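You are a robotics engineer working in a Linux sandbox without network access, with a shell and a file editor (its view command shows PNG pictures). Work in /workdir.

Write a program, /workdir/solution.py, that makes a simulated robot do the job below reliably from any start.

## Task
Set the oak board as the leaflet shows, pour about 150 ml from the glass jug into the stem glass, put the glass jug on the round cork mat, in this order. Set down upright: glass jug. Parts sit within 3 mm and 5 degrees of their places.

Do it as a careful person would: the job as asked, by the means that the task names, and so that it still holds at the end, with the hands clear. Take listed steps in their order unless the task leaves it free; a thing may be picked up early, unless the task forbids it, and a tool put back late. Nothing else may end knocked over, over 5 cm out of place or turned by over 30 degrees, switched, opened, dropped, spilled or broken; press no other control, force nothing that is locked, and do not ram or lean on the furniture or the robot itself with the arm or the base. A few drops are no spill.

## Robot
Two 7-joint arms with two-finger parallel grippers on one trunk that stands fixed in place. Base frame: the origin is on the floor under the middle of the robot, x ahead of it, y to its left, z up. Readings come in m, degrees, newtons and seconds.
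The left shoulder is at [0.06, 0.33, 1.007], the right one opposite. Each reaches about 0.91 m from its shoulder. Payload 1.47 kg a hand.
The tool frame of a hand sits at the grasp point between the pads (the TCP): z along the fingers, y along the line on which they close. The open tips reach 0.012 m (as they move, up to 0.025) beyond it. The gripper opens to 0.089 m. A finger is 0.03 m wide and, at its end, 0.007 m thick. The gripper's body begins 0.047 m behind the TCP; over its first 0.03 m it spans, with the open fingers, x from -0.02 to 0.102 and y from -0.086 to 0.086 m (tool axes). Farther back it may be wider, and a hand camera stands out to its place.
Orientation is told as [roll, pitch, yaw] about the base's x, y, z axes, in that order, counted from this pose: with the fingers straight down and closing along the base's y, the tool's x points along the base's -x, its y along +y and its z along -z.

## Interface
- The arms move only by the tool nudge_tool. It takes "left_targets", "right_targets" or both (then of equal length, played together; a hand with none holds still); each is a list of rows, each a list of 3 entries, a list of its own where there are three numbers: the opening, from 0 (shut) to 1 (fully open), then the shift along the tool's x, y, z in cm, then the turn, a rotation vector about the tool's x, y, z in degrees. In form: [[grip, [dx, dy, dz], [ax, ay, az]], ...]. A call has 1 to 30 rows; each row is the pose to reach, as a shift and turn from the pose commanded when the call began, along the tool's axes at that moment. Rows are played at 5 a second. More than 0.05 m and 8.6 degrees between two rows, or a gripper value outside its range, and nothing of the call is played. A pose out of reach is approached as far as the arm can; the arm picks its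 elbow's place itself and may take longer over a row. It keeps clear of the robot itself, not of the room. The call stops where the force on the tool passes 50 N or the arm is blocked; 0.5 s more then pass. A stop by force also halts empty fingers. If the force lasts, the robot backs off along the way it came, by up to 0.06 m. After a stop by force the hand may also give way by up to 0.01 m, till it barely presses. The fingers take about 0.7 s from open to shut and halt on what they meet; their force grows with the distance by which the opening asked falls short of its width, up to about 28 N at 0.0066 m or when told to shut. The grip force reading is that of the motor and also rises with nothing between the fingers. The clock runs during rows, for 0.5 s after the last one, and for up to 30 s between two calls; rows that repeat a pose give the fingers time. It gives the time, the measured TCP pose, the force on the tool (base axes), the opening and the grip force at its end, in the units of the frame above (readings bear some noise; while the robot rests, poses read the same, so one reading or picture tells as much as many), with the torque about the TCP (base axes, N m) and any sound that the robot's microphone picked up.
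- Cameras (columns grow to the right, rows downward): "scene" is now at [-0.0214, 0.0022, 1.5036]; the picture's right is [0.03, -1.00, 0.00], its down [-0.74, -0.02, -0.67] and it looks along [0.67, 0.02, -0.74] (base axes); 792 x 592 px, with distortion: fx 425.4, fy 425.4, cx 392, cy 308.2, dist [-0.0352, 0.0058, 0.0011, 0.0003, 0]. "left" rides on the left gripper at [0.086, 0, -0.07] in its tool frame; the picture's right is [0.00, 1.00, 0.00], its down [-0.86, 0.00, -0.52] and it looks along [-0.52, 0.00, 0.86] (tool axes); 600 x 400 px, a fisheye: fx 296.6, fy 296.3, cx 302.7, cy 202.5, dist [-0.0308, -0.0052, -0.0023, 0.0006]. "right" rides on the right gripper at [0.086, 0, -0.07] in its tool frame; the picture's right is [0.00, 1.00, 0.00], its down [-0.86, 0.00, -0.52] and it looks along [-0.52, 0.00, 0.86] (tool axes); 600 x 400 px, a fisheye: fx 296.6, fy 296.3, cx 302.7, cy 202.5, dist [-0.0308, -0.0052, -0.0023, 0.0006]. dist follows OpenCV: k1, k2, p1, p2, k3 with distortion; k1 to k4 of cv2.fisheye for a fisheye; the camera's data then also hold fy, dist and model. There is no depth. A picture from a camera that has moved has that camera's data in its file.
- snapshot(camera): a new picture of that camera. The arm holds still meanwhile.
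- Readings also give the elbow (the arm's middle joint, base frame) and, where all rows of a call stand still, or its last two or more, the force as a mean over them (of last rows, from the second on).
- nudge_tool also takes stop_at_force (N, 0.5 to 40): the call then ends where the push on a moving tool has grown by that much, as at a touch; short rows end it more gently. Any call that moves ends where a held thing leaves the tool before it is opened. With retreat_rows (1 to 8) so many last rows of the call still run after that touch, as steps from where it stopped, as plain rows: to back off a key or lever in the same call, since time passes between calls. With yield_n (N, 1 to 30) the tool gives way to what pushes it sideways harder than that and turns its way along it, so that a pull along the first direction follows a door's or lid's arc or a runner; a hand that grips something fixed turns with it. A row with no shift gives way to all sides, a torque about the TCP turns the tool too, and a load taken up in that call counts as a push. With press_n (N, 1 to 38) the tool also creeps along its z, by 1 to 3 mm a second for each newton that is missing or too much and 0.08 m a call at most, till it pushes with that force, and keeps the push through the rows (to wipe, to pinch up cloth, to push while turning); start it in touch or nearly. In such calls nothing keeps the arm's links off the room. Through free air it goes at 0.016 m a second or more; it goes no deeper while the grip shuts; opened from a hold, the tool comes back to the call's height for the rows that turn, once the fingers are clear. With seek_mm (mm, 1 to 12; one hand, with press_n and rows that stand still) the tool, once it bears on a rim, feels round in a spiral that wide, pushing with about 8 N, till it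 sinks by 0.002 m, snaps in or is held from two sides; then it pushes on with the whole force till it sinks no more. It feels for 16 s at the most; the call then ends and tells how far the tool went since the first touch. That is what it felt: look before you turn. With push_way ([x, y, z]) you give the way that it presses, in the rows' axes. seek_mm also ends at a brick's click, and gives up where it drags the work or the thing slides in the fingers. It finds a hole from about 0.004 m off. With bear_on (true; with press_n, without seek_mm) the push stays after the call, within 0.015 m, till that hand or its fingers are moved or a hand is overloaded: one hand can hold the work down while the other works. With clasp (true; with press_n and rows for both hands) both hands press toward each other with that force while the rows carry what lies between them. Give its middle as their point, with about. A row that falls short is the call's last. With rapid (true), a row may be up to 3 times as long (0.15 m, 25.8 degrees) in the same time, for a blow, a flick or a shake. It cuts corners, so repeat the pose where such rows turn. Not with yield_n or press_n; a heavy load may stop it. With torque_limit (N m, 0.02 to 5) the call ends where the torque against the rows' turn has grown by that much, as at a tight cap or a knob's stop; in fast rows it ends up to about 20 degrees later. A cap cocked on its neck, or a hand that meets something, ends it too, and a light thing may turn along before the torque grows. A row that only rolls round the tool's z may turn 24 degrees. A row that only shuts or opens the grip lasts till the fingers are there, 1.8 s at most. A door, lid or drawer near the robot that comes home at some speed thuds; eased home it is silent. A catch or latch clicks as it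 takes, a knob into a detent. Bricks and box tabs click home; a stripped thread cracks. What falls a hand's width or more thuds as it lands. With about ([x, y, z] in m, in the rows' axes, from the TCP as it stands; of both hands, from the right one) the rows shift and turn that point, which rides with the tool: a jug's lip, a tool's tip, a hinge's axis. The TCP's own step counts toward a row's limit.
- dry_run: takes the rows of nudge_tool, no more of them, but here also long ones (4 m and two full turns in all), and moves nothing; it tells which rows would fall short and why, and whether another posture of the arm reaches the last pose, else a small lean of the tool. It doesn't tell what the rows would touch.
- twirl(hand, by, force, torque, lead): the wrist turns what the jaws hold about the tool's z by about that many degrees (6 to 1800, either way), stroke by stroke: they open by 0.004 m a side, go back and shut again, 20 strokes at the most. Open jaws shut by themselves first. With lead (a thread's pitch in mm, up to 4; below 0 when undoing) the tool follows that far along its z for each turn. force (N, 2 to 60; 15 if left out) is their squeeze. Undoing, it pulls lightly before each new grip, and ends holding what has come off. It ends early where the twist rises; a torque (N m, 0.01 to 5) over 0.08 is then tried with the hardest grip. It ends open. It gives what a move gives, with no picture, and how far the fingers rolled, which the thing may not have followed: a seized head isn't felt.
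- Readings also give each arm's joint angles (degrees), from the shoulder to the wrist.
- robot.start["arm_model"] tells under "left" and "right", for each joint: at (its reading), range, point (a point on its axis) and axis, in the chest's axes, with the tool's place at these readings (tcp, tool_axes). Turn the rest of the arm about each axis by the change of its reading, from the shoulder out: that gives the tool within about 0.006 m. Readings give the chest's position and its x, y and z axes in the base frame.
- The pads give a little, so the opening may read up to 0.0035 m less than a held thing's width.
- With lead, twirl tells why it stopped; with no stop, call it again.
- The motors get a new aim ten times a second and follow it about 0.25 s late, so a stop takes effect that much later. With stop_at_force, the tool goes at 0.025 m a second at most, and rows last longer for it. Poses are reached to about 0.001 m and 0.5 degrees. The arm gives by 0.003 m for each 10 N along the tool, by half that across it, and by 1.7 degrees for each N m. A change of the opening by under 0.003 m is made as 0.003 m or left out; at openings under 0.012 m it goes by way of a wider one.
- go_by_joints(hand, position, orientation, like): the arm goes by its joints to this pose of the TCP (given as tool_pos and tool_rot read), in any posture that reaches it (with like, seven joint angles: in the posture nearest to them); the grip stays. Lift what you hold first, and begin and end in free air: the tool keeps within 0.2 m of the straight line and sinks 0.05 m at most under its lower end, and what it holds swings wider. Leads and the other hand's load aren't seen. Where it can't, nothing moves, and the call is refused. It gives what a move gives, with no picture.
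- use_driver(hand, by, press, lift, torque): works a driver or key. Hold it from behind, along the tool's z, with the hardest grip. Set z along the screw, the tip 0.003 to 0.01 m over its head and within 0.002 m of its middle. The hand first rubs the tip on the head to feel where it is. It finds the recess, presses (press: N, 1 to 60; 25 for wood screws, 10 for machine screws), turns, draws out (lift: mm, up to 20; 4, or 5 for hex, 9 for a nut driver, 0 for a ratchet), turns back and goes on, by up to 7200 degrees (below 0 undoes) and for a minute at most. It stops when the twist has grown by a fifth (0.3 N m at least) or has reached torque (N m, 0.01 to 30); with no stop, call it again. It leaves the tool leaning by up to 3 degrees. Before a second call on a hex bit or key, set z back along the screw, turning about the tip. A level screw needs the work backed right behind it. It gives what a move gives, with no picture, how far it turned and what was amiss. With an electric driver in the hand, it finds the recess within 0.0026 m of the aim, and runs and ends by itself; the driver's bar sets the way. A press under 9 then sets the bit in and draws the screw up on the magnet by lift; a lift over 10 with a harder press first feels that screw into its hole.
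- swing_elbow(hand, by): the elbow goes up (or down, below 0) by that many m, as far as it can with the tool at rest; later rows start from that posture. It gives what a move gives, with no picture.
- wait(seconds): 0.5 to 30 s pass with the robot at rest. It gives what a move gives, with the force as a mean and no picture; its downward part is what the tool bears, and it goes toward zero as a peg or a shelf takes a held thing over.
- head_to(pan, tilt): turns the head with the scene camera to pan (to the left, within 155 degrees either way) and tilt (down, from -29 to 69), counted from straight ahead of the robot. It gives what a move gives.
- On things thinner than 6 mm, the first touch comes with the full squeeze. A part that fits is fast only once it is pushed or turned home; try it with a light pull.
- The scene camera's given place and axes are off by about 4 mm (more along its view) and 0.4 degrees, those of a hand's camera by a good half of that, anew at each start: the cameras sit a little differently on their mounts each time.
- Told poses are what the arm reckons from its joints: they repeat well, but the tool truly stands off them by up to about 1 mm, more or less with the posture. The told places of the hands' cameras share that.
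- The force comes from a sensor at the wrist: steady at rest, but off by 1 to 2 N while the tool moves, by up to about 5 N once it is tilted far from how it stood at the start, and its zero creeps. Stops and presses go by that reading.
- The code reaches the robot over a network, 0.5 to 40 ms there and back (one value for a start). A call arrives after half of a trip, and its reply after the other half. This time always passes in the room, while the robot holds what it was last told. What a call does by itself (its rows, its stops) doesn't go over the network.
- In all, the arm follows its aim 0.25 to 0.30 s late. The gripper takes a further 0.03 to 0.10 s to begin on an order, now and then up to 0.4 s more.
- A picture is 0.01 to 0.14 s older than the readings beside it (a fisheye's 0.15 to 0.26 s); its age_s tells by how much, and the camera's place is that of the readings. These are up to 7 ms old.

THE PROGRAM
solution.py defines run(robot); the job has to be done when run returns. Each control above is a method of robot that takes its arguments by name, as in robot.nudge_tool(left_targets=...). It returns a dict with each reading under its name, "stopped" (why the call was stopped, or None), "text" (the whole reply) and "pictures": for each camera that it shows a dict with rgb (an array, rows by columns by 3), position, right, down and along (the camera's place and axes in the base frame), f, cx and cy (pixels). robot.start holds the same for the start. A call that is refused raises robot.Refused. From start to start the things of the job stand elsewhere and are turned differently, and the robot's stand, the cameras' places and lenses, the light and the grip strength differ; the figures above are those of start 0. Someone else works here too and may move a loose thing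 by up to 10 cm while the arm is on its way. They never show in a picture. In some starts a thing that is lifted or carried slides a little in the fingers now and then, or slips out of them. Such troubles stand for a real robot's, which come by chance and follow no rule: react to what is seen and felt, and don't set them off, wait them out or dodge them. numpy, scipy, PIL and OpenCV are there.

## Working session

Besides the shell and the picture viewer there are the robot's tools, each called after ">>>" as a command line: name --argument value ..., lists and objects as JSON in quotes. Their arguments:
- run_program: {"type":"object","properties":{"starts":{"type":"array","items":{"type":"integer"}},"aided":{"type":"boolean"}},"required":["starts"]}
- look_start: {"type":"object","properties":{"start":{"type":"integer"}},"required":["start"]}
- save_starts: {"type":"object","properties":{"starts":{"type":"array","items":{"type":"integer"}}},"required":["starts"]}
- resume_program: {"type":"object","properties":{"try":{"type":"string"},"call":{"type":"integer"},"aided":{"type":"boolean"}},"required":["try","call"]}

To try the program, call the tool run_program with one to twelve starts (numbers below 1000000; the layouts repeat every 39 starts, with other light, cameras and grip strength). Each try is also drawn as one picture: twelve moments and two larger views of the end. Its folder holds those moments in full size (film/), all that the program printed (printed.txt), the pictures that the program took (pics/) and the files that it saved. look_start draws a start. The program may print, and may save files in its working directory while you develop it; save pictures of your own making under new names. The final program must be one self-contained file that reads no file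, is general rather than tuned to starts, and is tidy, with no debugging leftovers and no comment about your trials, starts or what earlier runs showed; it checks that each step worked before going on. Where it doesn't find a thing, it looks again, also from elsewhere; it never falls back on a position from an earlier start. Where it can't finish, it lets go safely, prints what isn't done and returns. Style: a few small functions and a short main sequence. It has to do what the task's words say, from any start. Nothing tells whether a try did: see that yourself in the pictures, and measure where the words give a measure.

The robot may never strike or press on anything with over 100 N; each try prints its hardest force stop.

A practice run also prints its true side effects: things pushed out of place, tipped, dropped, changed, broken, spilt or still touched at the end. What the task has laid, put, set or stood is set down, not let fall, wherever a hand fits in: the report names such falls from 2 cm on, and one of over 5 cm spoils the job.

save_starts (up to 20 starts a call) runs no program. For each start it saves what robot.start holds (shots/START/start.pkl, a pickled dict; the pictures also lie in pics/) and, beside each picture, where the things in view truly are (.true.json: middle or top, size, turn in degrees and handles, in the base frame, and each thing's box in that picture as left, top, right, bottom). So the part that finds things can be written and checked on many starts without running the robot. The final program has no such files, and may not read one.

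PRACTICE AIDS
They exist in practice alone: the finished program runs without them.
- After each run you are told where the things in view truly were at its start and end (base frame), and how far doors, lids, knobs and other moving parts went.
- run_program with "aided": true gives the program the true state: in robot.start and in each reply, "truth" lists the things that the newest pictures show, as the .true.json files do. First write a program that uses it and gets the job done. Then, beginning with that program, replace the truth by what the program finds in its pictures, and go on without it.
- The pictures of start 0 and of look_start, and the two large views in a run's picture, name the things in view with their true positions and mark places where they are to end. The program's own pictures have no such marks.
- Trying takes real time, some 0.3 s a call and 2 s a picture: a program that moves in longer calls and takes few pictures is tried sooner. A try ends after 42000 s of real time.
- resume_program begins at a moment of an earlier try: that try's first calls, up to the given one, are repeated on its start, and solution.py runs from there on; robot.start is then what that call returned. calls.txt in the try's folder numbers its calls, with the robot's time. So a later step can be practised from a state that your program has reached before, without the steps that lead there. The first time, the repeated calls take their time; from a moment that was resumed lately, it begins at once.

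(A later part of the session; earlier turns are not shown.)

```bash
cd /workdir && cat src/38_things.py
```

```text
# ---------------------------------------------------------------- the things of the job

TABLE, BOARD_TOP, HOLE_DEPTH = 0.74, 0.024, 0.014
HOLES = {"sesame jar": (0, 40, 41), "hemp jar": (62, 40, 41), "chia jar": (124, 40, 41), "goji dish": (112, -34, 55),
         "strawberry": (50, -38, 33.5), "scoop": (-4, -38, 13), "glass": (-100, 0, 69.75),
         "red straw": (-44, 56, 8.9), "green straw": (-44, -56, 8.9)}  # x, y and width in mm, as on the leaflet
LEVEL = np.array([1, 1, 0.02, 0.02, 0.02, 1])  # share of the leeway that a thing has as it slides on the table
Grips = namedtuple("Grips", "width tools")


def grips(width, heights, pitches, inset, aside=0.0, flips=(0, 180)):
    """Tool poses in a thing's frame: its axis, at those heights, lies inset behind the fingertips."""
    height, pitch, flip = grid(heights, pitches, flips)
    return Grips(width, shift(z=height) @ hand_turn(0, pitch) @ shift(aside, 0, inset - tip_reach(width)) @ turn("z", flip))


def drum(radius, bottom, top):
    return Solid(shift(z=(bottom + top) / 2), (radius, (top - bottom) / 2))


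def slab(width, depth, height):
    return Solid(shift(z=height / 2), (width / 2, depth / 2, height / 2))


class Thing:
    """Something on the table. Its frame is at its foot, with z along its axis.

    rests: the ways it can lie, as (tilt, height of its middle, number of headings to try).
    leeway: how far a guess of its pose may be off (m and degrees). props: where along it small stands hold it up.
    holds: the grips, best kind first. makeshifts: grips that only do for setting it aside.
    squeezes: by how much less than its width to shut. wobble: the tilt from which it rights itself.
    ends: its frames that look alike. drop: how far above its seat it may be let go. level: it has to be carried upright.
    play, lean: how far from its seat and from upright it may show. plain: the share of its outline that shows at the least in close views.
    """
    leeway, props, squeezes, wobble = (0.004, 0.004, 0.004, 6, 6, 6), (), (FULL_OPENING,), 5
    ends, makeshifts, drop, level, play, lean, plain = np.eye(4)[None], [], 0.0, False, 0.003, 4.5, 0.37

    def __init__(self, name):
        self.name, self.pose = name, None

    def solids(self):
        return [] if self.pose is None else [Solid(self.pose @ part.pose, part.half) for part in self.body]

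    def balls(self):
        radius = max(part.half[0] for part in self.body)
        return np.array([(0, 0, z, 1.1 * radius) for z in np.linspace(0.7 * radius, self.height - 0.7 * radius, 9)])

    def middle(self, poses):
        return (poses @ shift(z=self.height / 2))[..., :3, 3]

    def nudged(self, poses, x):
        middle = self.middle(poses)
        return pose(place=middle) @ nudge_of(x) @ pose(place=-middle) @ poses

    def fit(self, views, guess, spans=NARROW, loose=1.0):
        """The pose near the guess whose outline lies on the edges, and the share of the outline that does."""
        x, share = align([(view, self.shape) for view in views],
                         lambda x, view, _: inv(view.pose) @ self.nudged(guess, x), np.multiply(self.leeway, loose), spans)
        return self.nudged(guess, x), share

    def best_fit(self, views, guesses, loose=1.0):
        """The best of the fits from the guesses; the first guess is the likeliest."""
        fits = [self.fit(views, guess, WIDE, loose) for guess in guesses]
        return max(fits, key=lambda fit: fit[1] + likeness(self.shape, views, fit[0]) / 2 + 0.03 * (fit is fits[0]))

    def score(self, views, poses):
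        return likeness(self.shape, views, poses)

    def ways(self):
        """All ways to rest, with the middle over the origin."""
        return np.concatenate([shift(z=middle) @ turn("z", np.arange(count) * 360 / count) @ turn("y", tilt)
                               for tilt, middle, count in self.rests]) @ shift(z=-self.height / 2)

    def search(self, views, spots, hunches=np.zeros((0, 4, 4))):
        """The best fit among the hunches and all ways to rest on the spots."""
        poses = (pose(place=spots)[:, None] @ self.ways()).reshape(-1, 4, 4)
        for count, keep in ((6, 30000), (18, 5000)):
            poses = poses[np.argsort(-likeness(self.shape, views, poses, count))[:keep]]
        poses = poses[np.argsort(-self.score(views, poses))[:1000]]
        marks = np.hstack([self.middle(poses), 0.02 * poses[:, :3, 2], 0.02 * poses[:, :3, 0]])
        poses = poses[~np.tril(norm(marks - marks[:, None], axis=-1) < 0.02, -1).any(1)][:24]
        dice = np.random.default_rng(0)
        for size in (0.9, 0.7, 0.5, 0.4, 0.3):
            tries = self.nudged(poses, dice.normal(0, self.leeway, (30, 1, 6)) * LEVEL * np.linspace(0, size, 30)[:, None, None])
            poses = tries[likeness(self.shape, views, tries).argmax(0), np.arange(len(poses))]
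        return max((self.fit(views, guess) for guess in (*poses, *hunches)),
                   key=lambda fit: self.score(views, fit[0]) * fit[1])

    def study(self, views):
        """Take from close views what a plain fit doesn't tell."""
        if tilt_of(self.pose) < self.wobble:
            self.pose, _ = self.fit(views, upright(self.pose @ shift(z=self.height / 2)) @ shift(z=-self.height / 2),
                                    loose=(1, 1, 1, 0.01, 0.01, 0.01))


class Flat(Thing):
    leeway, plain = (0.005, 0.005, 0.0005, 0.1, 0.1, 2), 0.2

    def seats(self, thing):
        """Whether the thing is at its place; heights show less well than the rest."""
        off = thing.middle(thing.pose) - thing.middle(self.seat(thing))
        return norm(off * (1, 1, 0.5)) < thing.play and tilt_of(thing.pose) < thing.lean

    def hole(self, thing):
        """The middle of the rim and the radius of the hole that takes the thing, if there is one."""
        if thing.name in HOLES:
            return self.seat(thing)[:3, 3] + (0, 0, HOLE_DEPTH), HOLES[thing.name][2] / 2000


class Board(Flat):
    height, rests, body = BOARD_TOP, [(0, BOARD_TOP / 2, 60)], [slab(0.32, 0.16, BOARD_TOP)]
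    rims = [(*circle(width / 2000, BOARD_TOP, (x / 1000, y / 1000)), DARKER) for x, y, width in HOLES.values()]
    shape = Plank((*oblong(shift(z=BOARD_TOP), 0.32, 0.16), (3, 0, -6)), rims + 3 * [rim for rim in rims if len(rim[0]) < 20])

    def seat(self, part):
        """Where the part ends; its x points to the board's front edge."""
        x, y, _ = np.divide(HOLES[part.name], 1000)
        return self.pose @ shift(x, y, BOARD_TOP - HOLE_DEPTH) @ turn("z", -90)

    def takes(self, thing):
        """Whether the thing has its foot in its hole, though it may lean."""
        return thing.name in HOLES and apart(thing.pose, self.seat(thing))[0] < 0.006


class GreyMat(Flat):
    height, rests, body = 0.008, [(0, 0.004, 31)], [slab(0.24, 0.26, 0.008)]
    shape = Drawing([(*oblong(shift(z=0.006), 0.24, 0.26), GREYER)])


class CorkMat(Flat):
    height, rests, body = 0.008, [(0, 0.004, 1)], [drum(0.06, 0, 0.008)]
    shape = Drawing([(*circle(0.061, 0.004), WARMER)], faint=0.03)

    def seat(self, _):
        return self.pose @ shift(z=self.height)


class Leaflet(Thing):
    leeway, plain, sheet = Flat.leeway, Flat.plain, shift(z=0.003) @ turn("x", 60.5) @ shift(y=0.15)
    height, rests, shape = 0, [(0, 0, 60)], Drawing([(*oblong(sheet, 0.42, 0.3), PALER)])
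    body = [Solid(sheet, (0.22, 0.16, 0.01)), Solid(shift(0, 0.12, 0.06), (0.21, 0.06, 0.06))]


class Jar(Thing):
    height, rests, body = 0.0845, [(0, 0.042, 1), (90, 0.02, 18)], [drum(0.02, 0, 0.0845)]
    holds, plain = [grips(0.04, (0.05, 0.062), range(-45, 91, 15), 0.007)], 0.25
    labels = {"sesame jar": (PALER, (0.05, 0.2, 0.38)), "hemp jar": (GREENER, (-0.4, -0.03, -0.05)),
              "chia jar": (DARKER, (-0.68, -0.48, -0.16))}  # contrast to the background, log colour over the cork's

    def __init__(self, name):
        super().__init__(name)
        self.shape = Lathe([([(29, 20.2), (57, 20.2)], self.labels[name][0], LINE, LINE),
                            ([(68, 16.6), (84.5, 17.7)], WARMER, LINE, CAP), ([(11, 16.6), (27, 16.6)], ANY, LINE, OPEN)])
        inside, outside, contrasts = self.shape.probes
        own = np.arange(len(inside)) % 6 < 2  # these set the glass against the jar's own cork, whatever lies behind
        outside[own], contrasts[own] = inside[own] * (0.9, 0.9, 0) + (0, 0, 0.078), (-4, 0, 4)
        inside[own, 2] = np.resize([0.05, 0.05, 0.02, 0.02, 0.06, 0.06], own.sum())

    def score(self, views, poses):
        """Nothing counts where the label is more like another jar's."""
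        points, tint, seen = self.shape.probes[0], 0.0, 1e-6
        for view in views:
            pixels = view.project(carry(self.shape.facing(poses, view.pose[:3, 3]), points))
            colours, free = sample(view.soft, pixels), sample(view.free, pixels).mean(-1, keepdims=True) > 0.8
            label, cork = (np.median(colours[..., part, :], -2) for part in (abs(points[:, 2] - 0.043) < 0.014, points[:, 2] > 0.065))
            tint, seen = tint + free * (label - cork), seen + free
        off = (tint / seen)[..., None, :] - [colour for _, colour in self.labels.values()]
        nearest = norm(off - 0.65 * off.mean(-1, keepdims=True), axis=-1).argmin(-1)
        return super().score(views, poses) * (nearest == list(self.labels).index(self.name))


class Dish(Thing):
    height, rests, body = 0.044, [(0, 0.022, 1), (14, 0.023, 6)], [drum(0.027, 0, 0.044)]
    holds = [grips(0.054, (0.031, 0.038), range(45, 91, 15), 0.008)]
    shape = Lathe([([(4, 23.6), (39, 23.6)], 1.5 * REDDER, LINE, OPEN), ([(0, 27), (44, 27)], ANY, CAP, CAP)], 0.05)


class Strawberry(Thing):
    height, rests = 0.027, [(0, 0.0135, 1), (45, 0.015, 8), (120, 0.012, 8)]
    body = [drum(0.0145, 0, 0.012), drum(0.0125, 0.012, 0.027)]
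    leeway, squeezes = (0.004, 0.004, 0.004, 25, 25, 25), np.linspace(0.0007, 0.0025, 7)
    wobble, drop, play = 20, 0.018, 0.004
    holds = [grips(0.029, (0.008, 0.01), range(-45, 91, 15), 0.004, 0.008), grips(0.025, (0.017,), (90,), 0.001)]
    shape = Lump([([(-0.6, 9.7), (0, 10.5), (2, 12.5), (4, 13.6), (7, 14.2), (12, 13.4), (15.5, 12), (19, 10), (22, 7.7),
                    (25, 4.9), (26.5, 2.6), (27.1, 0.5)], REDDER / 2.2, OPEN, OPEN)], step=0.0005)

    def search(self, views, *where):
        """It is nearly round, so every way that it may lie is fitted."""
        centre = (super().search(views, *where)[0] @ shift(z=0.011))[:3, 3]
        guesses = pose(rotvec_of(self.ways()), centre) @ shift(z=-0.011)
        return max((self.fit(views, guess) for guess in guesses), key=lambda fit: sharpness(self.shape, views, fit[0]))


class Scoop(Thing):
    """The half-open bowl faces along its x."""
    height, rests, body = 0.092, [(88, 0.01, 30)], [drum(0.006, 0, 0.058), drum(0.01, 0.058, 0.092)]
    holds = [grips(0.012, (0.036, 0.04), range(45, 66, 10), 0.006, -0.012, 180),
             grips(0.012, (0.036, 0.04), range(15, 66, 10), 0.006, -0.012),
             grips(0.012, (0.036, 0.043), range(15, 66, 10), 0.004, -0.015)]
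    props, plain, top = (0.015, 0.05), 0.5, grips(0.0204, (0.084,), range(45, 91, 15), 0.007)
    shape = Lathe([([(0, 6), (57, 6), (61, 7.3), (64, 10), (79, 10.2), (92, 9)], (1, 1.5, -0.7), CAP, OPEN)])
    shape.sides[:, 3:] = shape.rings[:, 8:] = ANY  # its colour helps to find it on a mat, but not against the board
    arc = carry(turn("z", np.arange(60, 301, 30)), np.array([(0.009, 0, 0.092)]))[:, 0]
    cut = np.array([(5.2, 8.2, 65), (5.3, 8.8, 79), (4.6, 7.7, 92)]) / 1000
    lip = Drawing([(*polyline(arc, 0.0005), ANY), (*polyline(cut, 0.001), ANY), (*polyline(cut * (1, -1, 1), 0.001), ANY)], 0.15)

    def study(self, views):
        self.pose = max(self.pose @ turn("z", np.arange(0, 360, 1.5)), key=lambda spun: sharpness(self.lip, views, spun))


class Glass(Thing):
    height, rests, level, plain = 0.17, [(0, 0.085, 1)], True, 0.29
    body = [drum(0.035, 0, 0.004), drum(0.005, 0, 0.072), drum(0.027, 0.072, 0.085), drum(0.0345, 0.085, 0.17)]
    holds = [grips(0.01, (0.036, 0.042), (15, 20, 23, 26), 0.008, 0, 0)]
    makeshifts = [grips(0.069, (0.115,), range(15, 76, 15), 0.012)]
    bowl = np.array([(75.6, 14.6), (79, 21), (88, 28.5), (98, 32.4), (110, 34.3), (122, 34.7), (134, 34.4), (146, 33.4), (170, 31.5)])
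    shape = Lathe([(bowl, HAZY, OPEN, OPEN), ([(12, 4.8), (68, 4.8)], HAZY, OPEN, OPEN),
                   ([(1.3, 34.4), (2, 34.4)], ANY, RIM, OPEN)], 0.02)
    inside = np.array([(74, 4), (75.5, 11), (78, 17), (82, 22.2), (88, 26.6), (98, 30.6), (110, 32.6), (122, 33), (134, 32.7), (170, 29.9)])

    def filling(self, view):
        """The millilitres in it, from how far up its near wall is pink and in shade; the surface is lighter, or glares."""
        z, around = np.arange(74, 170, 0.25), np.radians(np.arange(-48, 49, 6))[:, None]
        radius = np.interp(z, *self.inside.T)
        wall = np.stack([radius * np.cos(around), radius * np.sin(around), z + 0 * around], -1) / 1000
        colours = sample(view.soft, view.project(carry(self.shape.facing(self.pose, view.pose[:3, 3]), wall)))
        pink, light = colours @ PINKER > 0.3, colours[..., 1]
        shade = np.percentile(light[pink], 25) if pink.any() else 0
        level = np.argmax(np.cumsum(np.mean(pink & (light < shade + 0.25), 0) - 0.5))
        return np.pi * np.sum(radius[:level] ** 2) * 0.25 / 1000


class Straw(Thing):
    height, rests, body = 0.19, [(90, 0.01, 25)], [drum(0.004, 0, 0.19)]
    holds = [grips(0.008, (0.065, 0.08, 0.1), range(10, 71, 10), 0.0065, -0.009, 180),  # the camera has to see its foot
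             grips(0.008, (0.12, 0.175), range(10, 81, 10), 0.0065, -0.009, 180),
             grips(0.008, (0.06, 0.09, 0.12, 0.175), range(10, 61, 10), 0.003, -0.015, 180)]
    leeway, props, plain = (0.003, 0.003, 0.004, 2, 2, 2), (0.042, 0.148), 0.3
    top, play, lean = grips(0.008, (0.19,), range(5, 36, 10), 0.012, 0.004, 180), 0.004, 1.2
    squeezes = (0.0006, 0.0006, 0.0007, 0.0007, 0.0008, 0.0008, 0.0008)
    ends = shift(z=(0, height)) @ turn("x", (0, 180))

    def __init__(self, name, colour):
        super().__init__(name)
        borders = np.r_[0, (12.5 + 15 * np.arange(12)[:, None] + (-2.65, 2.65)).ravel(), 190]
        self.shape = Lathe([([(a, 4), (b, 4)], colour, LINE, LINE) for a, b in borders.reshape(-1, 2)])
        inside, outside, _ = self.shape.probes  # some set the last stripes against where the next ones would be
        inside[::3, 2] = np.resize((0.005, 0.185), len(inside[::3]))
        outside[::3] = inside[::3] + np.sign(inside[::3, 2:] - 0.1) * (0, 0, 0.015)

    def search(self, views, *where):
        """The stripes repeat, so the best fit is also slid along itself."""
        slid = super().search(views, *where)[0] @ shift(z=np.arange(-50, 51) / 1000)
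        return self.fit(views, slid[np.argmax(self.score(views, slid))], (2, 1.2, 1.2))

    def study(self, views):
        self.pose = min(self.pose @ self.ends, key=tilt_of)


class Jug(Thing):
    """The spout points along its x."""
    height, rests, level, plain, play = 0.12, [(0, 0.06, 1)], True, 0.33, 0.008
    handle = np.array([(-41, 0, 104), (-60, 0, 103), (-67.5, 0, 95), (-68.3, 0, 52), (-65, 0, 42), (-58, 0, 38), (-39, 0, 29.5)]) / 1000
    body = [drum(0.036, 0, 0.12), drum(0.038, 0.1, 0.12), Solid(shift(0.038, 0, 0.112), (0.01,)),
            *(Solid(pose(place=point), (0.0065,)) for point in polyline(handle, 0.006)[0])]
    holds = [grips(0.072, (0.05, 0.068), (5, 15, 25), 0.012), grips(0.074, (0.09, 0.1), range(45, 91, 15), 0.012)]
    shape = Lathe([([(4, 31.5), (60, 33.2)], 1.5 * REDDER, LINE, OPEN), ([(85, 36.7), (120, 37.9)], HAZY, OPEN, RIM)], 0.03)
    drained = Lathe(4 * [([(4, 31.5), (16, 31.9)], PINKER, LINE, OPEN)] + [([(45, 35.3), (120, 37.9)], HAZY, OPEN, RIM)], 0.03)

    def balls(self):
        return np.vstack([super().balls(), np.insert(self.handle, 3, 0.01, 1)])

    def study(self, views):
        """The handle shows as two thin bright lines."""
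        super().study(views)
        spun, shine = self.pose @ turn("z", np.arange(360)), 0.0
        points, tangents = polyline(self.handle, 0.002)
        middles, along = carry(spun, points), carry(pose(rotvec_of(spun)), tangents)
        for view in views:
            aside = np.multiply.outer((1, -1), unit(np.cross(along, middles - view.pose[:3, 3])))
            inner, on, outer = (sample(view.soft, view.project(middles + r * aside)) @ GLASSY for r in (0.0023, 0.0053, 0.0083))
            ridge = np.clip(np.minimum(on - outer, on - inner + 0.1), -0.1, 0.3)
            shine = shine + np.mean(ridge * sample(view.free, view.project(middles)), (0, 2))
        self.pose = spun[np.argmax(shine)]
```

```bash
cd /workdir && cat src/40_table.py; cat t.py td.py build.sh
```

```text
# ---------------------------------------------------------------- keeping track of the table

LEANS = turn("z", np.arange(9) * 45) @ turn("y", 8 * np.sign(np.arange(9)))  # the ways to stand in a hole


class Table:
    """The robot's picture of what stands where."""

    def __init__(self, robot):
        self.robot, self.arms = robot, [Arm(robot, "left"), Arm(robot, "right")]
        self.board, self.leaflet, self.cork = Board("board"), Leaflet("leaflet"), CorkMat("cork mat")
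        self.mats = [GreyMat("left mat"), GreyMat("right mat")]
        self.scoop, self.glass, self.jug = Scoop("scoop"), Glass("glass"), Jug("jug")
        self.parts = [Jar("sesame jar"), Jar("hemp jar"), Jar("chia jar"), Dish("goji dish"), Strawberry("strawberry"),
                      self.scoop, self.glass, Straw("red straw", REDDER), Straw("green straw", GREENER)]
        self.flats, self.loose = [*self.mats, self.cork, self.board], [self.jug, *self.parts]
        self.perches, self.head_error, self.setbacks = {}, np.eye(4), 0

    def other(self, arm):
        return self.arms[arm is self.arms[0]]

    def holder(self, thing):
        return next((arm for arm in self.arms if arm.held is thing), None)

    def nearest(self, place):
        """The arm on that side, unless it is busy."""
        return min(self.arms, key=lambda arm: (arm.held is not None, -arm.outward * place[1]))

    def standing(self):
        """The loose things that are neither held nor in the board."""
        return [thing for thing in self.loose if thing.pose is not None and not self.holder(thing) and not self.board.takes(thing)]

    def props(self):
        """The small stands on which the rods lay at first."""
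        return [Solid(shift(*(perch @ shift(z=z))[:2, 3], TABLE + 0.01) @ turn("z", np.degrees(np.arctan2(perch[1, 2], perch[0, 2]))),
                      (0.005, 0.011, 0.01)) for thing, perch in self.perches.items() for z in thing.props]

    def floor(self):
        return [Solid(shift(1.2, 0, TABLE - 0.2), (1, 1, 0.2)), *self.props(), *(s for flat in self.flats for s in flat.solids())]

    def uprights(self, *without):
        return [solid for thing in (self.leaflet, *self.loose) if thing not in without and not self.holder(thing)
                for solid in thing.solids()]

    def solids(self, arm):
        """All that an arm has to keep clear of. Tall things that aren't found yet count with all the room they may take,
        and things that stand loose get a wide berth."""
        unknown = [solid for thing, solid in ((self.glass, Solid(shift(0.8, 0, TABLE), (0.55, 1, 0.18))),
                                              (self.leaflet, Solid(shift(1, 0, TABLE), (0.38, 0.4, 0.28)))) if thing.pose is None]
        berths = [Solid(pose(place=middle), (0.1, middle[2] - TABLE - 0.018), True)
                  for middle in (thing.middle(thing.pose) for thing in self.standing())]
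        return self.floor() + self.uprights() + self.other(arm).solids() + unknown + berths

    def spots(self, centre, radius, thing, step=0.008):
        """Points on whatever is the ground round the centre, where nothing else stands."""
        across = np.arange(-radius, radius, step)
        spots = np.column_stack(grid(centre[0] + across, centre[1] + across, TABLE))
        spots = spots[(spots[:, 0] > 0.22) & (spots[:, 0] < 1)]
        if thing in self.loose:
            for flat in self.flats:
                spots[clearance(flat.solids(), np.insert(spots, 3, 0.001, 1)[:, None]) < 0, 2] = TABLE + flat.height
            spots = spots[clearance(self.uprights(thing), np.insert(spots + (0, 0, 0.015), 3, 0.004, 1)[:, None]) > 0]
            spots = spots[distance(Solid(self.leaflet.pose @ shift(y=0.2), (0.21, 0.2, 0.1)), spots) > 0.02]
        return spots

    def parking(self, thing):
        """Some poses in which the thing would rest on a mat with room round it; the cork mat is not for the jug yet, nor for what rolls."""
        across, dice = np.linspace(-0.07, 0.07, 7), self.arms[0].dice
        spots = np.vstack([carry(mat.pose, np.column_stack(grid(across, across, mat.height))) for mat in self.mats]
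                          + [self.cork.seat(thing)[:3, 3]] * (thing is not self.jug and not thing.props))
        poses = (pose(place=spots)[:, None] @ thing.ways()).reshape(-1, 4, 4)
        poses = poses @ turn("z", dice.uniform(0, 360, len(poses)))
        room = clearance(self.uprights(thing) + self.props(), carry_balls(poses, thing.balls()))
        cost = 0.05 * apart(poses, thing.pose)[0] - room - 0.005 * (tilt_of(poses) < 1) + dice.uniform(0, 0.02, len(poses))
        return poses[room > 0.015][np.argsort(cost[room > 0.015])[:60]]

    def find(self, thing, views, centre, radius):
        hunches = [] if thing.pose is None else [thing.pose]
        hunches += [self.board.seat(thing)] if thing in self.parts else []
        placed, share = thing.search(views, self.spots(centre, radius, thing, 0.008 if thing in self.loose else 0.012), hunches)
        score = thing.score(views, placed)
        found = min(share, score) > 0.22 and share + score > 0.32 + 1.35 * thing.plain
        if found:
            riders = [part for part in self.parts if thing is self.board and part.pose is not None and thing.takes(part)]
            thing.pose = placed
            for part in riders:
                part.pose = thing.seat(part)
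        return found

    def rest(self, *arms):
        for arm in arms or self.arms:
            arm.rest(self.solids(arm))

    def overview(self):
        self.rest()
        view = View(self.robot.snapshot(camera="scene")["pictures"]["scene"])
        view.pose = view.pose @ self.head_error
        for arm in self.arms:
            arm.mask(view)
        return view

    def look_round(self, spot, reach=0.37, elevations=(58, 58, 58), base=None, thing=None):
        """Pictures of a spot from several sides; of a thing at its place on a base, they are set true by that base."""
        arm, views = self.nearest(spot), []
        self.rest(self.other(arm))
        for elevation in elevations:
            view = arm.peek(spot, reach, elevation, self.solids(arm), [spot - earlier.pose[:3, 3] for earlier in views])
            self.other(arm).mask(view)
            views.append(view)
        if base:
            error = self.anchor(views, base)
            for view in views:
                view.pose = inv(error) @ view.pose
                view.pose, view.hole = inv(self.offset([view], base, 0.5, NARROW[1:])[0]) @ view.pose, base.hole(thing)
        return views

    def survey(self):
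        """Find everything: the board from the head, then each side of it from the hands."""
        self.robot.head_to(pan=0, tilt=52)
        above = self.overview()
        if not self.find(self.board, [above], (0.65, 0), 0.3):
            self.seek(self.board)
        centre = self.board.pose[:3, 3]
        sides = [centre + (-0.09, 0.35 * arm.outward, 0.03) for arm in self.arms]
        close = [self.look_round(side) for side in sides]
        self.board.pose, _ = self.board.fit(close[0] + close[1], self.board.pose, WIDE)
        error, _ = align([(above, self.board.shape)], lambda x, *_: inv(above.pose @ nudge_of(x)) @ self.board.pose,
                         [0.004] * 3 + [0.4] * 3, WIDE)
        above.pose, self.head_error = above.pose @ nudge_of(error), self.head_error @ nudge_of(error)
        both = [above] + close[0] + close[1]
        where = {self.mats[0]: (close[0], sides[0], 0.2), self.mats[1]: (close[1], sides[1], 0.2),
                 self.leaflet: (both, centre + (0.15, 0, 0), 0.17), self.cork: (both, centre - (0.2, 0, 0), 0.25)}
        for thing in (*where, *self.loose):
            side = int(not isinstance(thing, (Jug, Glass, Straw)))
            if not self.find(thing, *where.get(thing, ([above] + close[side], sides[side], 0.33))):
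                self.seek(thing)
            self.perches[thing] = thing.pose
        self.inspect(self.jug)  # the hands have to keep clear of its handle, which only shows from near by
        return True

    def seek(self, thing):
        """Look for a thing from above: where it was last, then all over the table."""
        last = [] if thing.pose is None else [thing.middle(thing.pose)[:2]]
        for x, y in (*last, (0.55, 0), (0.6, 0.4), (0.6, -0.4)):
            views = *self.look_round(np.array([x, y, TABLE + 0.03])), self.overview()
            if self.find(thing, [self.bare(view, thing) for view in views], (x, y), 0.33):
                return
        raise Trouble(f"the {thing.name} is nowhere to be seen")

    def follow(self, thing, views, loose=1.0, hunches=()):
        """Correct a thing's pose from new views. Tells whether they show it there; against the board, less has to show."""
        placed, share = thing.best_fit(views, (thing.pose, *hunches), loose)
        seen = share > min(thing.plain, 0.38 if self.board.takes(thing) else 1)
        if seen:
            thing.pose = placed
        return seen

    def bare(self, view, *without):
        """The view without what loose things, but for those named, may hide."""
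        view = copy(view)
        view.free = view.free.copy()
        for other in self.loose:
            arm = self.holder(other)
            if other not in without and other.pose is not None:
                view.hide(carry_balls(arm.tool @ arm.hold if arm else other.pose, other.balls()))
        return view

    def review(self, views, *without):
        """Check that the loose things which these views show from near by are still in their places."""
        for thing in self.standing():
            near = [self.bare(view, thing) for view in views if apart(view.pose, thing.pose)[0] < 0.45 and thing not in without]
            near = [view for view in near if view.shows(carry(thing.pose, thing.shape.probes[1])).mean() > 0.8]
            if near:
                placed, share = Thing.fit(thing, near, thing.pose, loose=0.5 * LEVEL)
                if share + likeness(thing.shape, near, placed) < 0.35:
                    raise Trouble(f"the {thing.name} is no longer where it was", thing)

    def offset(self, views, base, loose, spans):
        """The motion by which the base shows off its place in the views, and whether it does show near there."""
        sights = [(self.bare(view), base.shape) for view in views if base]
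        if sum(len(trace(view, shape, inv(view.pose) @ base.pose)[0]) for view, shape in sights) < 45:
            return np.eye(4), True
        x, share = align(sights, lambda x, view, _: inv(view.pose) @ base.pose @ nudge_of(x),
                         np.multiply((0.002, 0.002, 0.001, 0.15, 0.15, 0.4), loose), spans)
        return base.pose @ nudge_of(x) @ inv(base.pose), share > 0.2 and norm(x[:3]) < 0.007

    def anchor(self, views, base):
        """The error of a hand, from how the base shows in its views."""
        error, there = self.offset(views, base, 1, WIDE)
        if not there:
            raise Trouble(f"the {base.name} was not seen in its place", base)
        return error

    def inspect(self, thing, base=None):
        """Look closely at a thing; near its place on the base, at how it stands to that."""
        for _ in range(3):
            near = base if base and norm((thing.pose - base.seat(thing))[:2, 3]) < 0.02 else None
            views = self.look_round(thing.middle(thing.pose), 0.14 + thing.height / 2, (35, 35, 65), near, thing)
            seen = self.follow(thing, views, hunches=base.seat(thing) @ LEANS if near and thing.props else ())
            if seen and near or self.find(thing, views, thing.middle(thing.pose), 0.05) or seen:
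                thing.study(views)
                if norm(thing.middle(thing.pose) - thing.middle(self.perches[thing])) < 0.012:
                    self.perches[thing] = thing.pose
                return self.review(views, thing)
            self.seek(thing)
        raise Trouble(f"the {thing.name} does not show in close views")


class Watch:
    """Both hands' cameras on a held thing; the other hand's stands at the side, to see it sag and swing between the pads."""

    def __init__(self, table, arm, base, error):
        self.table, self.arm, self.helper, self.hole = table, arm, table.other(arm), base and base.hole(arm.held)
        view = self.helper.peek(arm.foot(), 0.12 + arm.held.height / 3, 20, table.solids(self.helper), arm.tool[:3, :3:2].T)
        arm.mask(view)
        self.post, self.shown = error @ inv(table.anchor([view], base)) @ view.pose, False

    def has_slid(self, slack=0.0):
        """Whether an end of the thing is seen further than slack from where it should be. If so, what is seen counts."""
        arm, thing, views = self.arm, self.arm.held, [self.arm.look(), self.helper.look()]
        arm.mask(views[1])
        views[1].pose, views[0].hole, views[1].hole = self.post, self.hole, self.hole
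        sag, swing = grid((0, -0.006, -0.012, -0.018), (0, -6, 6)) if slack else np.zeros((2, 1))
        views = [self.table.bare(view, thing, self.table.glass) for view in views]  # it shows through the glass
        seen, share = thing.best_fit(views, shift(z=sag) @ arm.tool @ turn("y", swing) @ arm.hold)
        self.shown = share > thing.plain
        slid = self.shown and norm(carry(seen - arm.tool @ arm.hold, np.outer((0, thing.height), (0, 0, 1))), axis=1).max() > slack
        if slid:
            arm.hold = inv(arm.tool) @ seen
        return slid
"""t.py [starts]: the whole job on the fake robot"""
import os;os.environ['OMP_NUM_THREADS']='1';os.environ['OPENBLAS_NUM_THREADS']='1'
import glob,sys
for _f in sorted(glob.glob('/workdir/src/*.py')): exec(compile(open(_f).read(),_f,'exec'))
exec(open('fake.py').read())
def one(n):
    import io,contextlib,traceback
    G=globals();stub(n);r=Fake(n);t0=time.time();out=io.StringIO();tk=take;pp=plan_pick;N=[0]
    def take2(table,thing,p):
        print('%s%s:%s%.1f%s'%(thing.name[:3],'(%d)'%N[0] if N[0]>1 else '',p.arm.side[0],p.cost,'' if p.width==thing.holds[0].width else '*'),end=' ');N[0]=0;return tk(table,thing,p)
    def pp2(*a): N[0]+=1;return pp(*a)
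    G['take']=take2;G['plan_pick']=pp2;G['tip']=lambda *a:True
    G['persist']=lambda table,step:any(step() for _ in range(8))
    if os.environ.get('ONLY'):
        pt=put
        def put2(table,thing,base):
            if any(k in thing.name for k in os.environ['ONLY'].split(',')): return pt(table,thing,base)
            thing.pose=base.seat(thing);return True
        G['put']=put2
        if 'jug' not in os.environ['ONLY']: G['pour']=lambda t:True
    with contextlib.redirect_stdout(out):
        try: run(r)
        except Trouble as e: print('TROUBLE',e,[f.name for f in traceback.extract_tb(e.__traceback__)][4:])
        except Exception as e: print('CRASH',repr(e)[:100],[(f.name,f.lineno) for f in traceback.extract_tb(e.__traceback__)][-3:])
    return '%d [%.0fs %dp cpu %.0f] '%(n,r.t,r.pics,time.time()-t0)+out.getvalue().strip().replace('Done.','')
if __name__=='__main__':
    from multiprocessing import Pool
    for l in Pool(2,maxtasksperchild=1).imap(one,[int(a) for a in sys.argv[1:]] or range(39)): print(l,flush=True)
"""td.py start: the dev build (solution.py with devlog) on the fake robot: catches wrapper errors"""
import os,sys;os.environ['OMP_NUM_THREADS']='1'
src=open('/workdir/solution.py').read();i=src.index('# ---- dev');exec(compile(src[:i],'solution','exec'))
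exec(open('/workdir/fake.py').read());n=int(sys.argv[1]);stub(n)
trace=lambda *a:[np.zeros((99,3)),np.zeros((99,2)),np.zeros((99,2)),np.zeros((99,3))]
exec(compile(src[i:],'tail','exec'))
os.chdir('/tmp');open('log.txt','w');r=Fake(n);rp=r.reply;TT=list(truth_of(n).values());r.reply=lambda:dict(rp(),truth=TT)
_Proxy.bw=r.bw;run(r);os.system("grep 'LOGERR\\|Trouble\\|Error\\|File' log.txt|cut -c1-150|uniq -f2|head -20;grep -c STEP.*True log.txt")
#!/bin/sh
# build.sh [dev tails...]
cd /workdir; cat src/*.py "$@" > solution.py; python3 solution.py && wc -l solution.py
```

```bash
cd /workdir && cat fake.py; cat g8.py; cat src/20_vision.py src/22_shapes.py
```

```text
"""kinematic stand-in for the robot: catches code errors and tests the planner (perception is stubbed with the truth)"""
import pickle,json,sys,os,time
def truth_of(s):
    T={}
    for c in ('scene','left','right'):
        for x in json.load(open(f'/workdir/shots/{s}/pics/000_{c}.true.json'))['things']: T[x['name']]=x
    return T
class Fake:
    class Refused(Exception): pass
    def __init__(s,n):
        s.start=pickle.load(open(f'/workdir/shots/{n}/start.pkl','rb'));s.t=0;s.pics=0
        s.ch={k:Chain(s.start,k) for k in ('left','right')};s.q={k:np.radians(s.start[k+'_joint angles']) for k in s.ch};s.w={k:.089 for k in s.ch};s.bw={k:0 for k in s.ch}
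    def reply(s):
        r=dict(time=s.t,stopped=None,text='',pictures=s.start['pictures'])
        for k,c in s.ch.items():
            T=c.forward(s.q[k])[0]
            r.update({k+'_tool_pos':T[:3,3],k+'_tool_rot':Rotation.from_matrix((T@turn('y',180))[:3,:3]).as_euler('xyz',degrees=True),k+'_joint angles':np.degrees(s.q[k]),k+'_width':s.w[k],k+'_force':[0,0,0],k+'_finger_force':5*(s.w[k]<=s.bw[k]),k+'_mean force':[0,0,0]})
        return r
    def wait(s,seconds): s.t+=seconds;return s.reply()
    def head_to(s,**k): return s.reply()
    def snapshot(s,camera): s.pics+=1;return s.reply()
    def go_by_joints(s,hand,position,orientation,like): s.t+=1+np.abs(np.radians(like)-s.q[hand]).max();s.q[hand]=np.radians(like);return s.reply()
    def nudge_tool(s,left_targets=None,right_targets=None,**o):
        k,rows=('left',left_targets) if left_targets else ('right',right_targets);c=s.ch[k];T=c.forward(s.q[k])[0];last=T
        assert len(rows)<=30
        for g,d,a in rows:
            G=T@pose(np.radians(a),np.array(d)/100);far,wide=apart(last,G);assert far<=.05 and wide<=8.6 and 0<=g<=1;last=G
            s.q[k]=c.solve(s.q[k],G,4)[0];s.w[k]=max(g*.089,s.bw[k])
        s.t+=.5+.2*len(rows);return s.reply()
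def true_pose(t,T,n):
    key={'glass':'stem glass','board':'oak','red straw':'red paper','green straw':'green paper'}.get(t.name,t.name.split()[0])
    b=T['oak board']['centre']
    if t.name=='leaflet': return shift(b[0]+.115,b[1]-.03,.74)@turn('z',-90)
    if t.name=='left mat': g=T['stem glass'];return shift(*g['centre'][:2],.74)@turn('z',g['yaw'])@shift(-.06,-.06)
    if t.name=='right mat': g=T['wooden seed scoop'];return shift(*g['centre'][:2],.74)@turn('z',g['yaw'])@shift(-.028,-.09)
    x=[x for k,x in T.items() if key in k][0]
    if 'top' in x: return shift(*x['top'][:2],.74)
    if t.name=='jug': return shift(*x['centre'][:2],.748)@turn('z',x['yaw']-90)@shift(.018)
    if x['tilt']<3: return shift(*x['centre'][:2],x['foot_top_z'][0])@turn('z',x['yaw'])
    if t.name=='scoop': return shift(*x['centre'])@turn('z',x['yaw']-180)@turn('y',95)@turn('z',-90)@shift(z=-.046)
    return shift(*x['centre'])@turn('z',x['yaw']+SIGN)@turn('y',x['tilt'])@shift(z=-t.height/2)
SIGN=-90
def stub(n):
    T=truth_of(n);G=globals()
    G['align']=lambda sights,place,spread,spans=0:(np.zeros(len(spread)),0.9)
    Thing.search=Strawberry.search=lambda t,v,sp,h=0:(true_pose(t,T,n) if t.pose is None else t.pose,0.9)
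    for c in (Thing,Straw,Jar,Jug,Scoop,Strawberry): c.fit=lambda t,v,g,spans=0,loose=1:(g,0.9);c.score=lambda t,v,p:np.full(p.shape[:-2],0.9);c.study=lambda t,v:None
    def flip(t,v): t.pose=max(t.pose@t.ends,key=lambda p:p[2,2])
    Straw.study=flip
    co=Arm.close_on
    def close_on(a,t,w,g): a.robot.bw[a.side]=w-.0005;co(a,t,w,g)
    Arm.close_on=close_on
    gr=Arm.grip
    def grip(a,o):
        if o>a.robot.bw[a.side]+.008: a.robot.bw[a.side]=0
        gr(a,o)
    Arm.grip=grip
    class V:
        def __init__(s,p): s.pose=np.eye(4);s.free=np.zeros(1)
        def shows(s,p): return np.ones(1)
        def hide(s,b): pass
    G['View']=V;G['likeness']=lambda sh,v,p,c=None:np.zeros(p.shape[:-2])
    G['trace']=lambda *a:[np.zeros((99,3))]*4;Glass.filling=lambda g,v,n=[0]:n.append(0) or 12*len(n)
from g5 import *
t=logged('046_start273',0,1181);j=t.jug
F=pickle.load(open('runs/046_start273/log.pkl','rb'))['fits']
j.pose=pose(place=j.pose[:3,3])@turn('z',-185)
print(j.pose[:3,3],t.glass.pose[:3,3],t.leaflet.pose[:3,3])
for a in t.arms:
  for h in j.holds:
    G=grasps_of(j,j.pose,h);c,_=appraise(t,a,j,h.width,way_in(j.pose@G));print(a.side,len(G),np.isfinite(c).sum())
for spot in t.parking(j)[:60]:
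    p=plan_pick(t,j,spot,partial(pouring,t)).cost
    print('%.1f'%p,end='')
    if p<30: print('/%.1f'%plan_pick(t,j,j.pose,partial(setting_down,t,j,spot[None])).cost,spot[:2,3].round(2),round(np.degrees(np.arctan2(spot[1,0],spot[0,0]))),end='')
    print(end=' ')

# ---------------------------------------------------------------- seeing

NARROW, WIDE = (5, 3, 2, 1.2, 1.2), (10, 7, 5, 3, 2, 1.2, 1.2)  # pixels searched round an outline, round by round


class View:
    """A picture with its camera, and a mask of where it is free of the robot's own parts."""

    def __init__(self, picture):
        axes = np.column_stack([picture["right"], picture["down"], picture["along"]])
        self.pose = pose(Rotation.from_matrix(axes).as_rotvec(), picture["position"])
        self.focal, self.centre = np.array([picture["f"], picture["fy"]]), np.array([picture["cx"], picture["cy"]])
        self.bend, self.fisheye = picture["dist"], picture["model"] == "fisheye"
        self.rgb = cv2.GaussianBlur(picture["rgb"].astype(np.float32), (0, 0), 0.6)
        self.soft = np.log(cv2.GaussianBlur(self.rgb, (0, 0), 1.2) + 20)
        self.free = cv2.erode(np.float32(cv2.blur(self.rgb, (5, 5)).max(-1) > 6), np.ones((9, 9)))
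        self.free[-32:], self.hole = 0, None

    def pixels(self, local):
        """Pixels of points given in the camera's frame."""
        x, y, z = np.moveaxis(local, -1, 0)
        k = self.bend
        if self.fisheye:
            radius = np.hypot(x, y) + 1e-12
            angle = np.minimum(np.arctan2(radius, z), 1.5)
            scale = angle * np.polyval([k[3], k[2], k[1], k[0], 1], angle ** 2) / radius
            return np.stack([x * scale, y * scale], -1) * self.focal + self.centre
        x, y = x / np.maximum(z, 0.02), y / np.maximum(z, 0.02)
        square = x * x + y * y
        scale = np.polyval([k[4], k[1], k[0], 1], square) + 2 * k[2] * y + 2 * k[3] * x
        return np.stack([x * scale + k[3] * square, y * scale + k[2] * square], -1) * self.focal + self.centre

    def project(self, points):
        return self.pixels((points - self.pose[:3, 3]) @ self.pose[:3, :3])

    def shows(self, points):
        """Whether points are in free sight; with a hole (middle of its rim, radius), those under it only through it."""
        seen = sample(self.free, self.project(points)) > 0.99
        if self.hole:
            (middle, radius), sight = self.hole, self.pose[:3, 3] - points
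            depth = middle[2] - points[..., 2]
            crossing = points + sight * (depth / sight[..., 2])[..., None]
            seen &= (depth < 0) | (norm(crossing - middle, axis=-1) < radius - 0.001)
        return seen

    def hide(self, balls):
        """Mask the hull of the balls."""
        around = unit(np.column_stack(grid(*[(-1, 0, 1)] * 3)))
        local = carry(inv(self.pose), (balls[:, None, :3] + (balls[:, None, 3:] + 0.001) * around).reshape(-1, 3))
        if local[:, 2].min() > 0.02 and (self.fisheye or unit(local)[:, 2].min() > 0.4):
            cv2.fillConvexPoly(self.free, cv2.convexHull(np.int32(self.pixels(local))), 0)


def sample(image, pixels):
    flat = pixels.reshape(-1, 2).astype(np.float32)
    padded = np.resize(flat, (len(flat) // 1024 + 1, 1024, 2))
    values = cv2.remap(image, padded, None, cv2.INTER_LINEAR).reshape((-1,) + image.shape[2:])
    return values[:len(flat)].reshape(pixels.shape[:-1] + image.shape[2:])


def edge_strength(view, pixels, normals, contrasts, offsets):
    """How strong an edge of the expected contrast (zero: any) is at offsets along each normal."""
    along = normals[..., ::-1] * (1, -1)
    spots = pixels[..., None, :] + offsets[:, None] * normals[..., None, :]
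    inner, outer = (sum(sample(view.rgb, spots + (side * normals + t * along)[..., None, :]) for t in (-1.2, 0, 1.2))
                    for side in (-0.8, 0.8))
    step = 2 * (inner - outer) / (inner + outer + 120)
    signed = np.maximum(0, np.sum(step * unit(contrasts)[..., None, :], -1))
    sharp = np.where(contrasts.any(-1)[..., None], signed, norm(step, axis=-1))
    return sharp * (inner + outer + 120).mean(-1) / (inner + outer + 120).mean((-1, -2))[..., None]


def trace(view, shape, placed):
    """A shape's outline, placed in the camera's frame: points, pixels, outward normals and contrasts."""
    points, tangents, contrasts = shape.outline(inv(placed)[:3, 3])
    pixels = view.pixels(carry(placed, points))
    normals = unit(view.pixels(carry(placed, points + 1e-4 * tangents)) - pixels)[:, ::-1] * (-1, 1)
    seen = view.shows(carry(view.pose @ placed, points))
    return points[seen], pixels[seen], normals[seen], contrasts[seen]


def align(sights, place, spread, spans=NARROW):
    """Fit parameters so that shapes lie on the edges in their views.

    sights are pairs of a view and a shape, place(x, view, shape) gives a shape's pose in the camera's
    frame, spread tells how far each parameter may be off. Gives x and the share of outline that was found.
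    """
    spread = np.asarray(spread, float)
    x, share = np.zeros(len(spread)), 0.0
    for span in spans:
        offsets = np.arange(-2 * span, 2 * span + 0.01, 0.1 if span < 2 else 0.5)
        rows, misses, weights = [], [], []
        for view, shape in sights:
            points, pixels, normals, contrasts = trace(view, shape, place(x * spread, view, shape))
            strength = edge_strength(view, pixels, normals, contrasts, offsets)
            peak = (strength >= np.roll(strength, 1, 1)) & (strength > np.roll(strength, -1, 1))
            peak[:, [0, -1]] = False
            worth = peak * strength ** 2 / (strength ** 2 + shape.faint ** 2)
            best = np.argmax(worth * strength ** 0.5 * np.exp(-0.5 * (offsets / span) ** 2), 1)
            moved = np.array([place((x + 0.01 * e) * spread, view, shape) for e in np.eye(len(x))])
            rows.append(100 * np.sum((view.pixels(carry(moved, points)) - pixels) * normals, -1).T)
            misses.append(offsets[best])
            weights.append(worth[np.arange(len(best)), best])
        rows, misses, weights = map(np.concatenate, (rows, misses, weights))
        step = np.zeros(len(x))
        for slack in (span, span / 2, span / 3, span / 3):
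            trust = weights / (1 + ((misses - rows @ step) / slack) ** 2) ** 2
            step = np.linalg.solve(rows.T * trust @ rows + np.eye(len(x)), rows.T * trust @ misses - x)
        x = x + step
        share = np.sum(weights * (np.abs(misses - rows @ step) < 0.9)) / (len(weights) + 5)
    return x * spread, share


def nudge_of(x):
    """The small motion with shift x[:3] and turn x[3:] (degrees)."""
    return pose(np.radians(x[..., 3:6]), x[..., :3])


def likeness(shape, views, poses, count=None):
    """For each pose, how well the colours inside the shape stand out from those beside it (at most 1)."""
    inside, outside, contrasts = (part[:count] for part in shape.probes)
    total, seen = 0.0, 0.5
    for view in views:
        faced = shape.facing(poses, view.pose[:3, 3])
        a, b = (view.project(carry(faced, points)) for points in (inside, outside))
        free = sample(view.free, a) * sample(view.free, b) > 0.99
        if view.hole:
            free &= view.shows(carry(faced, inside))
        step = np.sum((sample(view.soft, a) - sample(view.soft, b)) * contrasts, -1)
        total, seen = total + np.mean(free * np.clip(step, -1, 1), -1), seen + free.mean(-1)
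    return total / seen


def sharpness(shape, views, placed):
    """How much edge lies right under the outline of a shape."""
    strength = np.concatenate([edge_strength(view, *trace(view, shape, inv(view.pose) @ placed)[1:], np.zeros(1)) for view in views])
    return np.sum(strength / (strength + shape.faint)) / (len(strength) + 5)


# ---------------------------------------------------------------- shapes
# A contrast weighs the step in log red, green and blue from beside a thing to inside it; a clear step makes 1.

ANY, DARKER, PALER, GREYER, PINKER = (0, 0, 0), (-0.9, -0.9, -0.9), (0, 0.5, 3), (-3, 0, 2), (1.4, -2.8, 1.4)
REDDER, GREENER, WARMER, GLASSY, HAZY = np.array([2.2, -2.2, 0]), (-3.5, 3.5, 0), (7, 0, -7), (-10, 0, 14), (-4.5, 0, 14)


def circle(radius, z=0.0, centre=(0, 0)):
    """Points and tangents of a level circle, counter-clockwise as seen from above."""
    a = np.linspace(0, 2 * np.pi, int(1500 * radius) + 8, endpoint=False)
    return (np.column_stack([centre[0] + radius * np.cos(a), centre[1] + radius * np.sin(a), z + 0 * a]),
            np.column_stack([-np.sin(a), np.cos(a), 0 * a]))


def line(a, b, count=8):
    t = (np.arange(count)[:, None] + 0.5) / count
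    return a + t * np.subtract(b, a), np.tile(unit(np.subtract(b, a)), (count, 1))


def polyline(corners, step):
    return [np.vstack(part) for part in zip(*(line(a, b, int(norm(b - a) / step)) for a, b in zip(corners, corners[1:])))]


def oblong(frame, width, depth):
    corners = np.array([(-1, 1, 0), (-1, -1, 0), (1, -1, 0), (1, 1, 0), (-1, 1, 0)]) * (width / 2, depth / 2, 0)
    return polyline(carry(frame, corners), (width + depth) / 48)


def mixed(parts, count):
    """So many rows of the parts, in an order that is well spread from the first row on."""
    rows = np.int32((0.3 + 0.618 * np.arange(count)) % 1 * len(parts[0]))
    return [part[rows] for part in parts]


class Drawing:
    """A shape whose outline is the same from everywhere: strokes of (points, tangents, contrast)."""

    def __init__(self, strokes, faint=0.08):
        self.faint = faint
        self.parts = [np.concatenate([np.broadcast_to(s[i], s[0].shape) for s in strokes]) for i in range(3)]
        points, tangents, contrasts = mixed(self.parts, 80)
        beside = 0.007 * unit(np.cross(tangents, (0, 0, 1)))
        self.probes = points - beside, points + beside, contrasts

    def facing(self, poses, eye):
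        return poses

    def outline(self, eye):
        return self.parts


class Plank(Drawing):
    """A slab's top edge and strokes on its top. The sides that face the eye show as a dark band under that edge."""

    def __init__(self, edge, strokes):
        super().__init__([edge, edge, *strokes])
        self.count = len(edge[0])

    def outline(self, eye):
        points, tangents, contrasts = (part.copy() for part in self.parts)
        near = np.flatnonzero(np.cross(tangents, eye - points)[:self.count, 2] < 0)
        points[near, 2], contrasts[near + self.count] = 0, 1
        return points, tangents, contrasts


OPEN, LINE, CAP, RIM = range(4)


class Lathe:
    """A shape turned about z, from bands of (profile as (z, radius) in mm, contrast, lower end, upper end).
    An end is OPEN (not seen), a LINE on the near side, a solid CAP, or a glass RIM that is seen all round."""

    def __init__(self, bands, faint=0.08, step=0.002):
        self.faint, sides, rings = faint, [], []
        for profile, contrast, *ends in bands:
            z, radius = np.transpose(profile) / 1000
            for i, way, end in zip((0, -1), (-1, 1), ends):
                points, tangents = circle(radius[i], z[i])
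                rings.append(np.column_stack([points, tangents, np.tile([way, end, *contrast], (len(points), 1))]))
            run = np.r_[0, np.cumsum(np.hypot(np.diff(z), np.diff(radius)))]
            at = np.arange(0.001, run[-1], step) + [[0], [-0.001], [0.001]]
            z, radius = np.interp(at, run, z), np.interp(at, run, radius)
            slope = (radius[2] - radius[1]) / (z[2] - z[1])
            sides.append(np.column_stack([z[0], radius[0], slope, np.tile(contrast, (len(slope), 1))]))
        self.sides, self.rings = np.vstack(sides), np.vstack(rings)
        rows = np.repeat(mixed([self.sides[self.sides[:, 3:].any(1)]], 34)[0], 2, 0)
        z, radius, a = rows[:, 0], rows[:, 1], np.radians(np.resize([70, -70, 25, -25], len(rows)))
        inner, outer = 0.92 * radius - 0.002, np.sign(a) * (radius + 0.007)
        self.probes = np.column_stack([inner * np.cos(a), inner * np.sin(a), z]), np.column_stack([0 * z, outer, z]), rows[:, 3:]

    def facing(self, poses, eye):
        """The poses, spun so that their x points toward the eye."""
        toward = np.einsum("...ij,...i->...j", poses[..., :3, :2], eye - poses[..., :3, 3])
        return poses @ turn("z", np.degrees(np.arctan2(toward[..., 1], toward[..., 0])))

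    def outline(self, eye):
        z, radius, slope = self.sides[:, :3].T
        cosine = (radius + slope * (eye[2] - z)) / (np.hypot(*eye[:2]) + 1e-9)
        shown = np.abs(cosine) < 1
        strokes = []
        for side in (1, -1):
            a = np.arctan2(eye[1], eye[0]) + side * np.arccos(cosine[shown])
            points = np.column_stack([radius[shown] * np.cos(a), radius[shown] * np.sin(a), z[shown]])
            outward = np.column_stack([np.cos(a), np.sin(a), -slope[shown]])
            strokes.append((points, unit(np.cross(eye - points, outward)), self.sides[shown, 3:]))
        points, tangents, (way, end) = self.rings[:, :3], self.rings[:, 3:6], self.rings[:, 6:8].T
        sight = unit(eye - points)
        near, bare = np.sum(sight[:, :2] * unit(points[:, :2]), 1), (end == CAP) & (way * sight[:, 2] > 0)
        contrasts = self.rings[:, 8:] * np.where((end == RIM) | bare & (near > 0), 0, -way * np.sign(near))[:, None]
        shown = (end == RIM) | bare | (end != OPEN) & (near > 0.1)
        strokes.append((points[shown], tangents[shown], contrasts[shown]))
        return [np.concatenate(part) for part in zip(*strokes)]


class Lump(Lathe):
    """A convex turned shape of one colour: only its silhouette shows."""

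    def outline(self, eye):
        sight = unit(eye - (0, 0, self.sides[:, 0].mean()))
        outward = unit(circle(0.04)[0]) @ np.linalg.svd(sight[None])[2][[1, 2, 0]]
        z, radius = self.sides[np.argmax(self.sides[:, :2] @ [outward[:, 2], norm(outward[:, :2], axis=1)], 0), :2].T
        points = np.column_stack([radius[:, None] * unit(outward[:, :2]), z])
        return points, np.cross(sight, outward), np.tile(self.sides[0, 3:], (len(z), 1))
```

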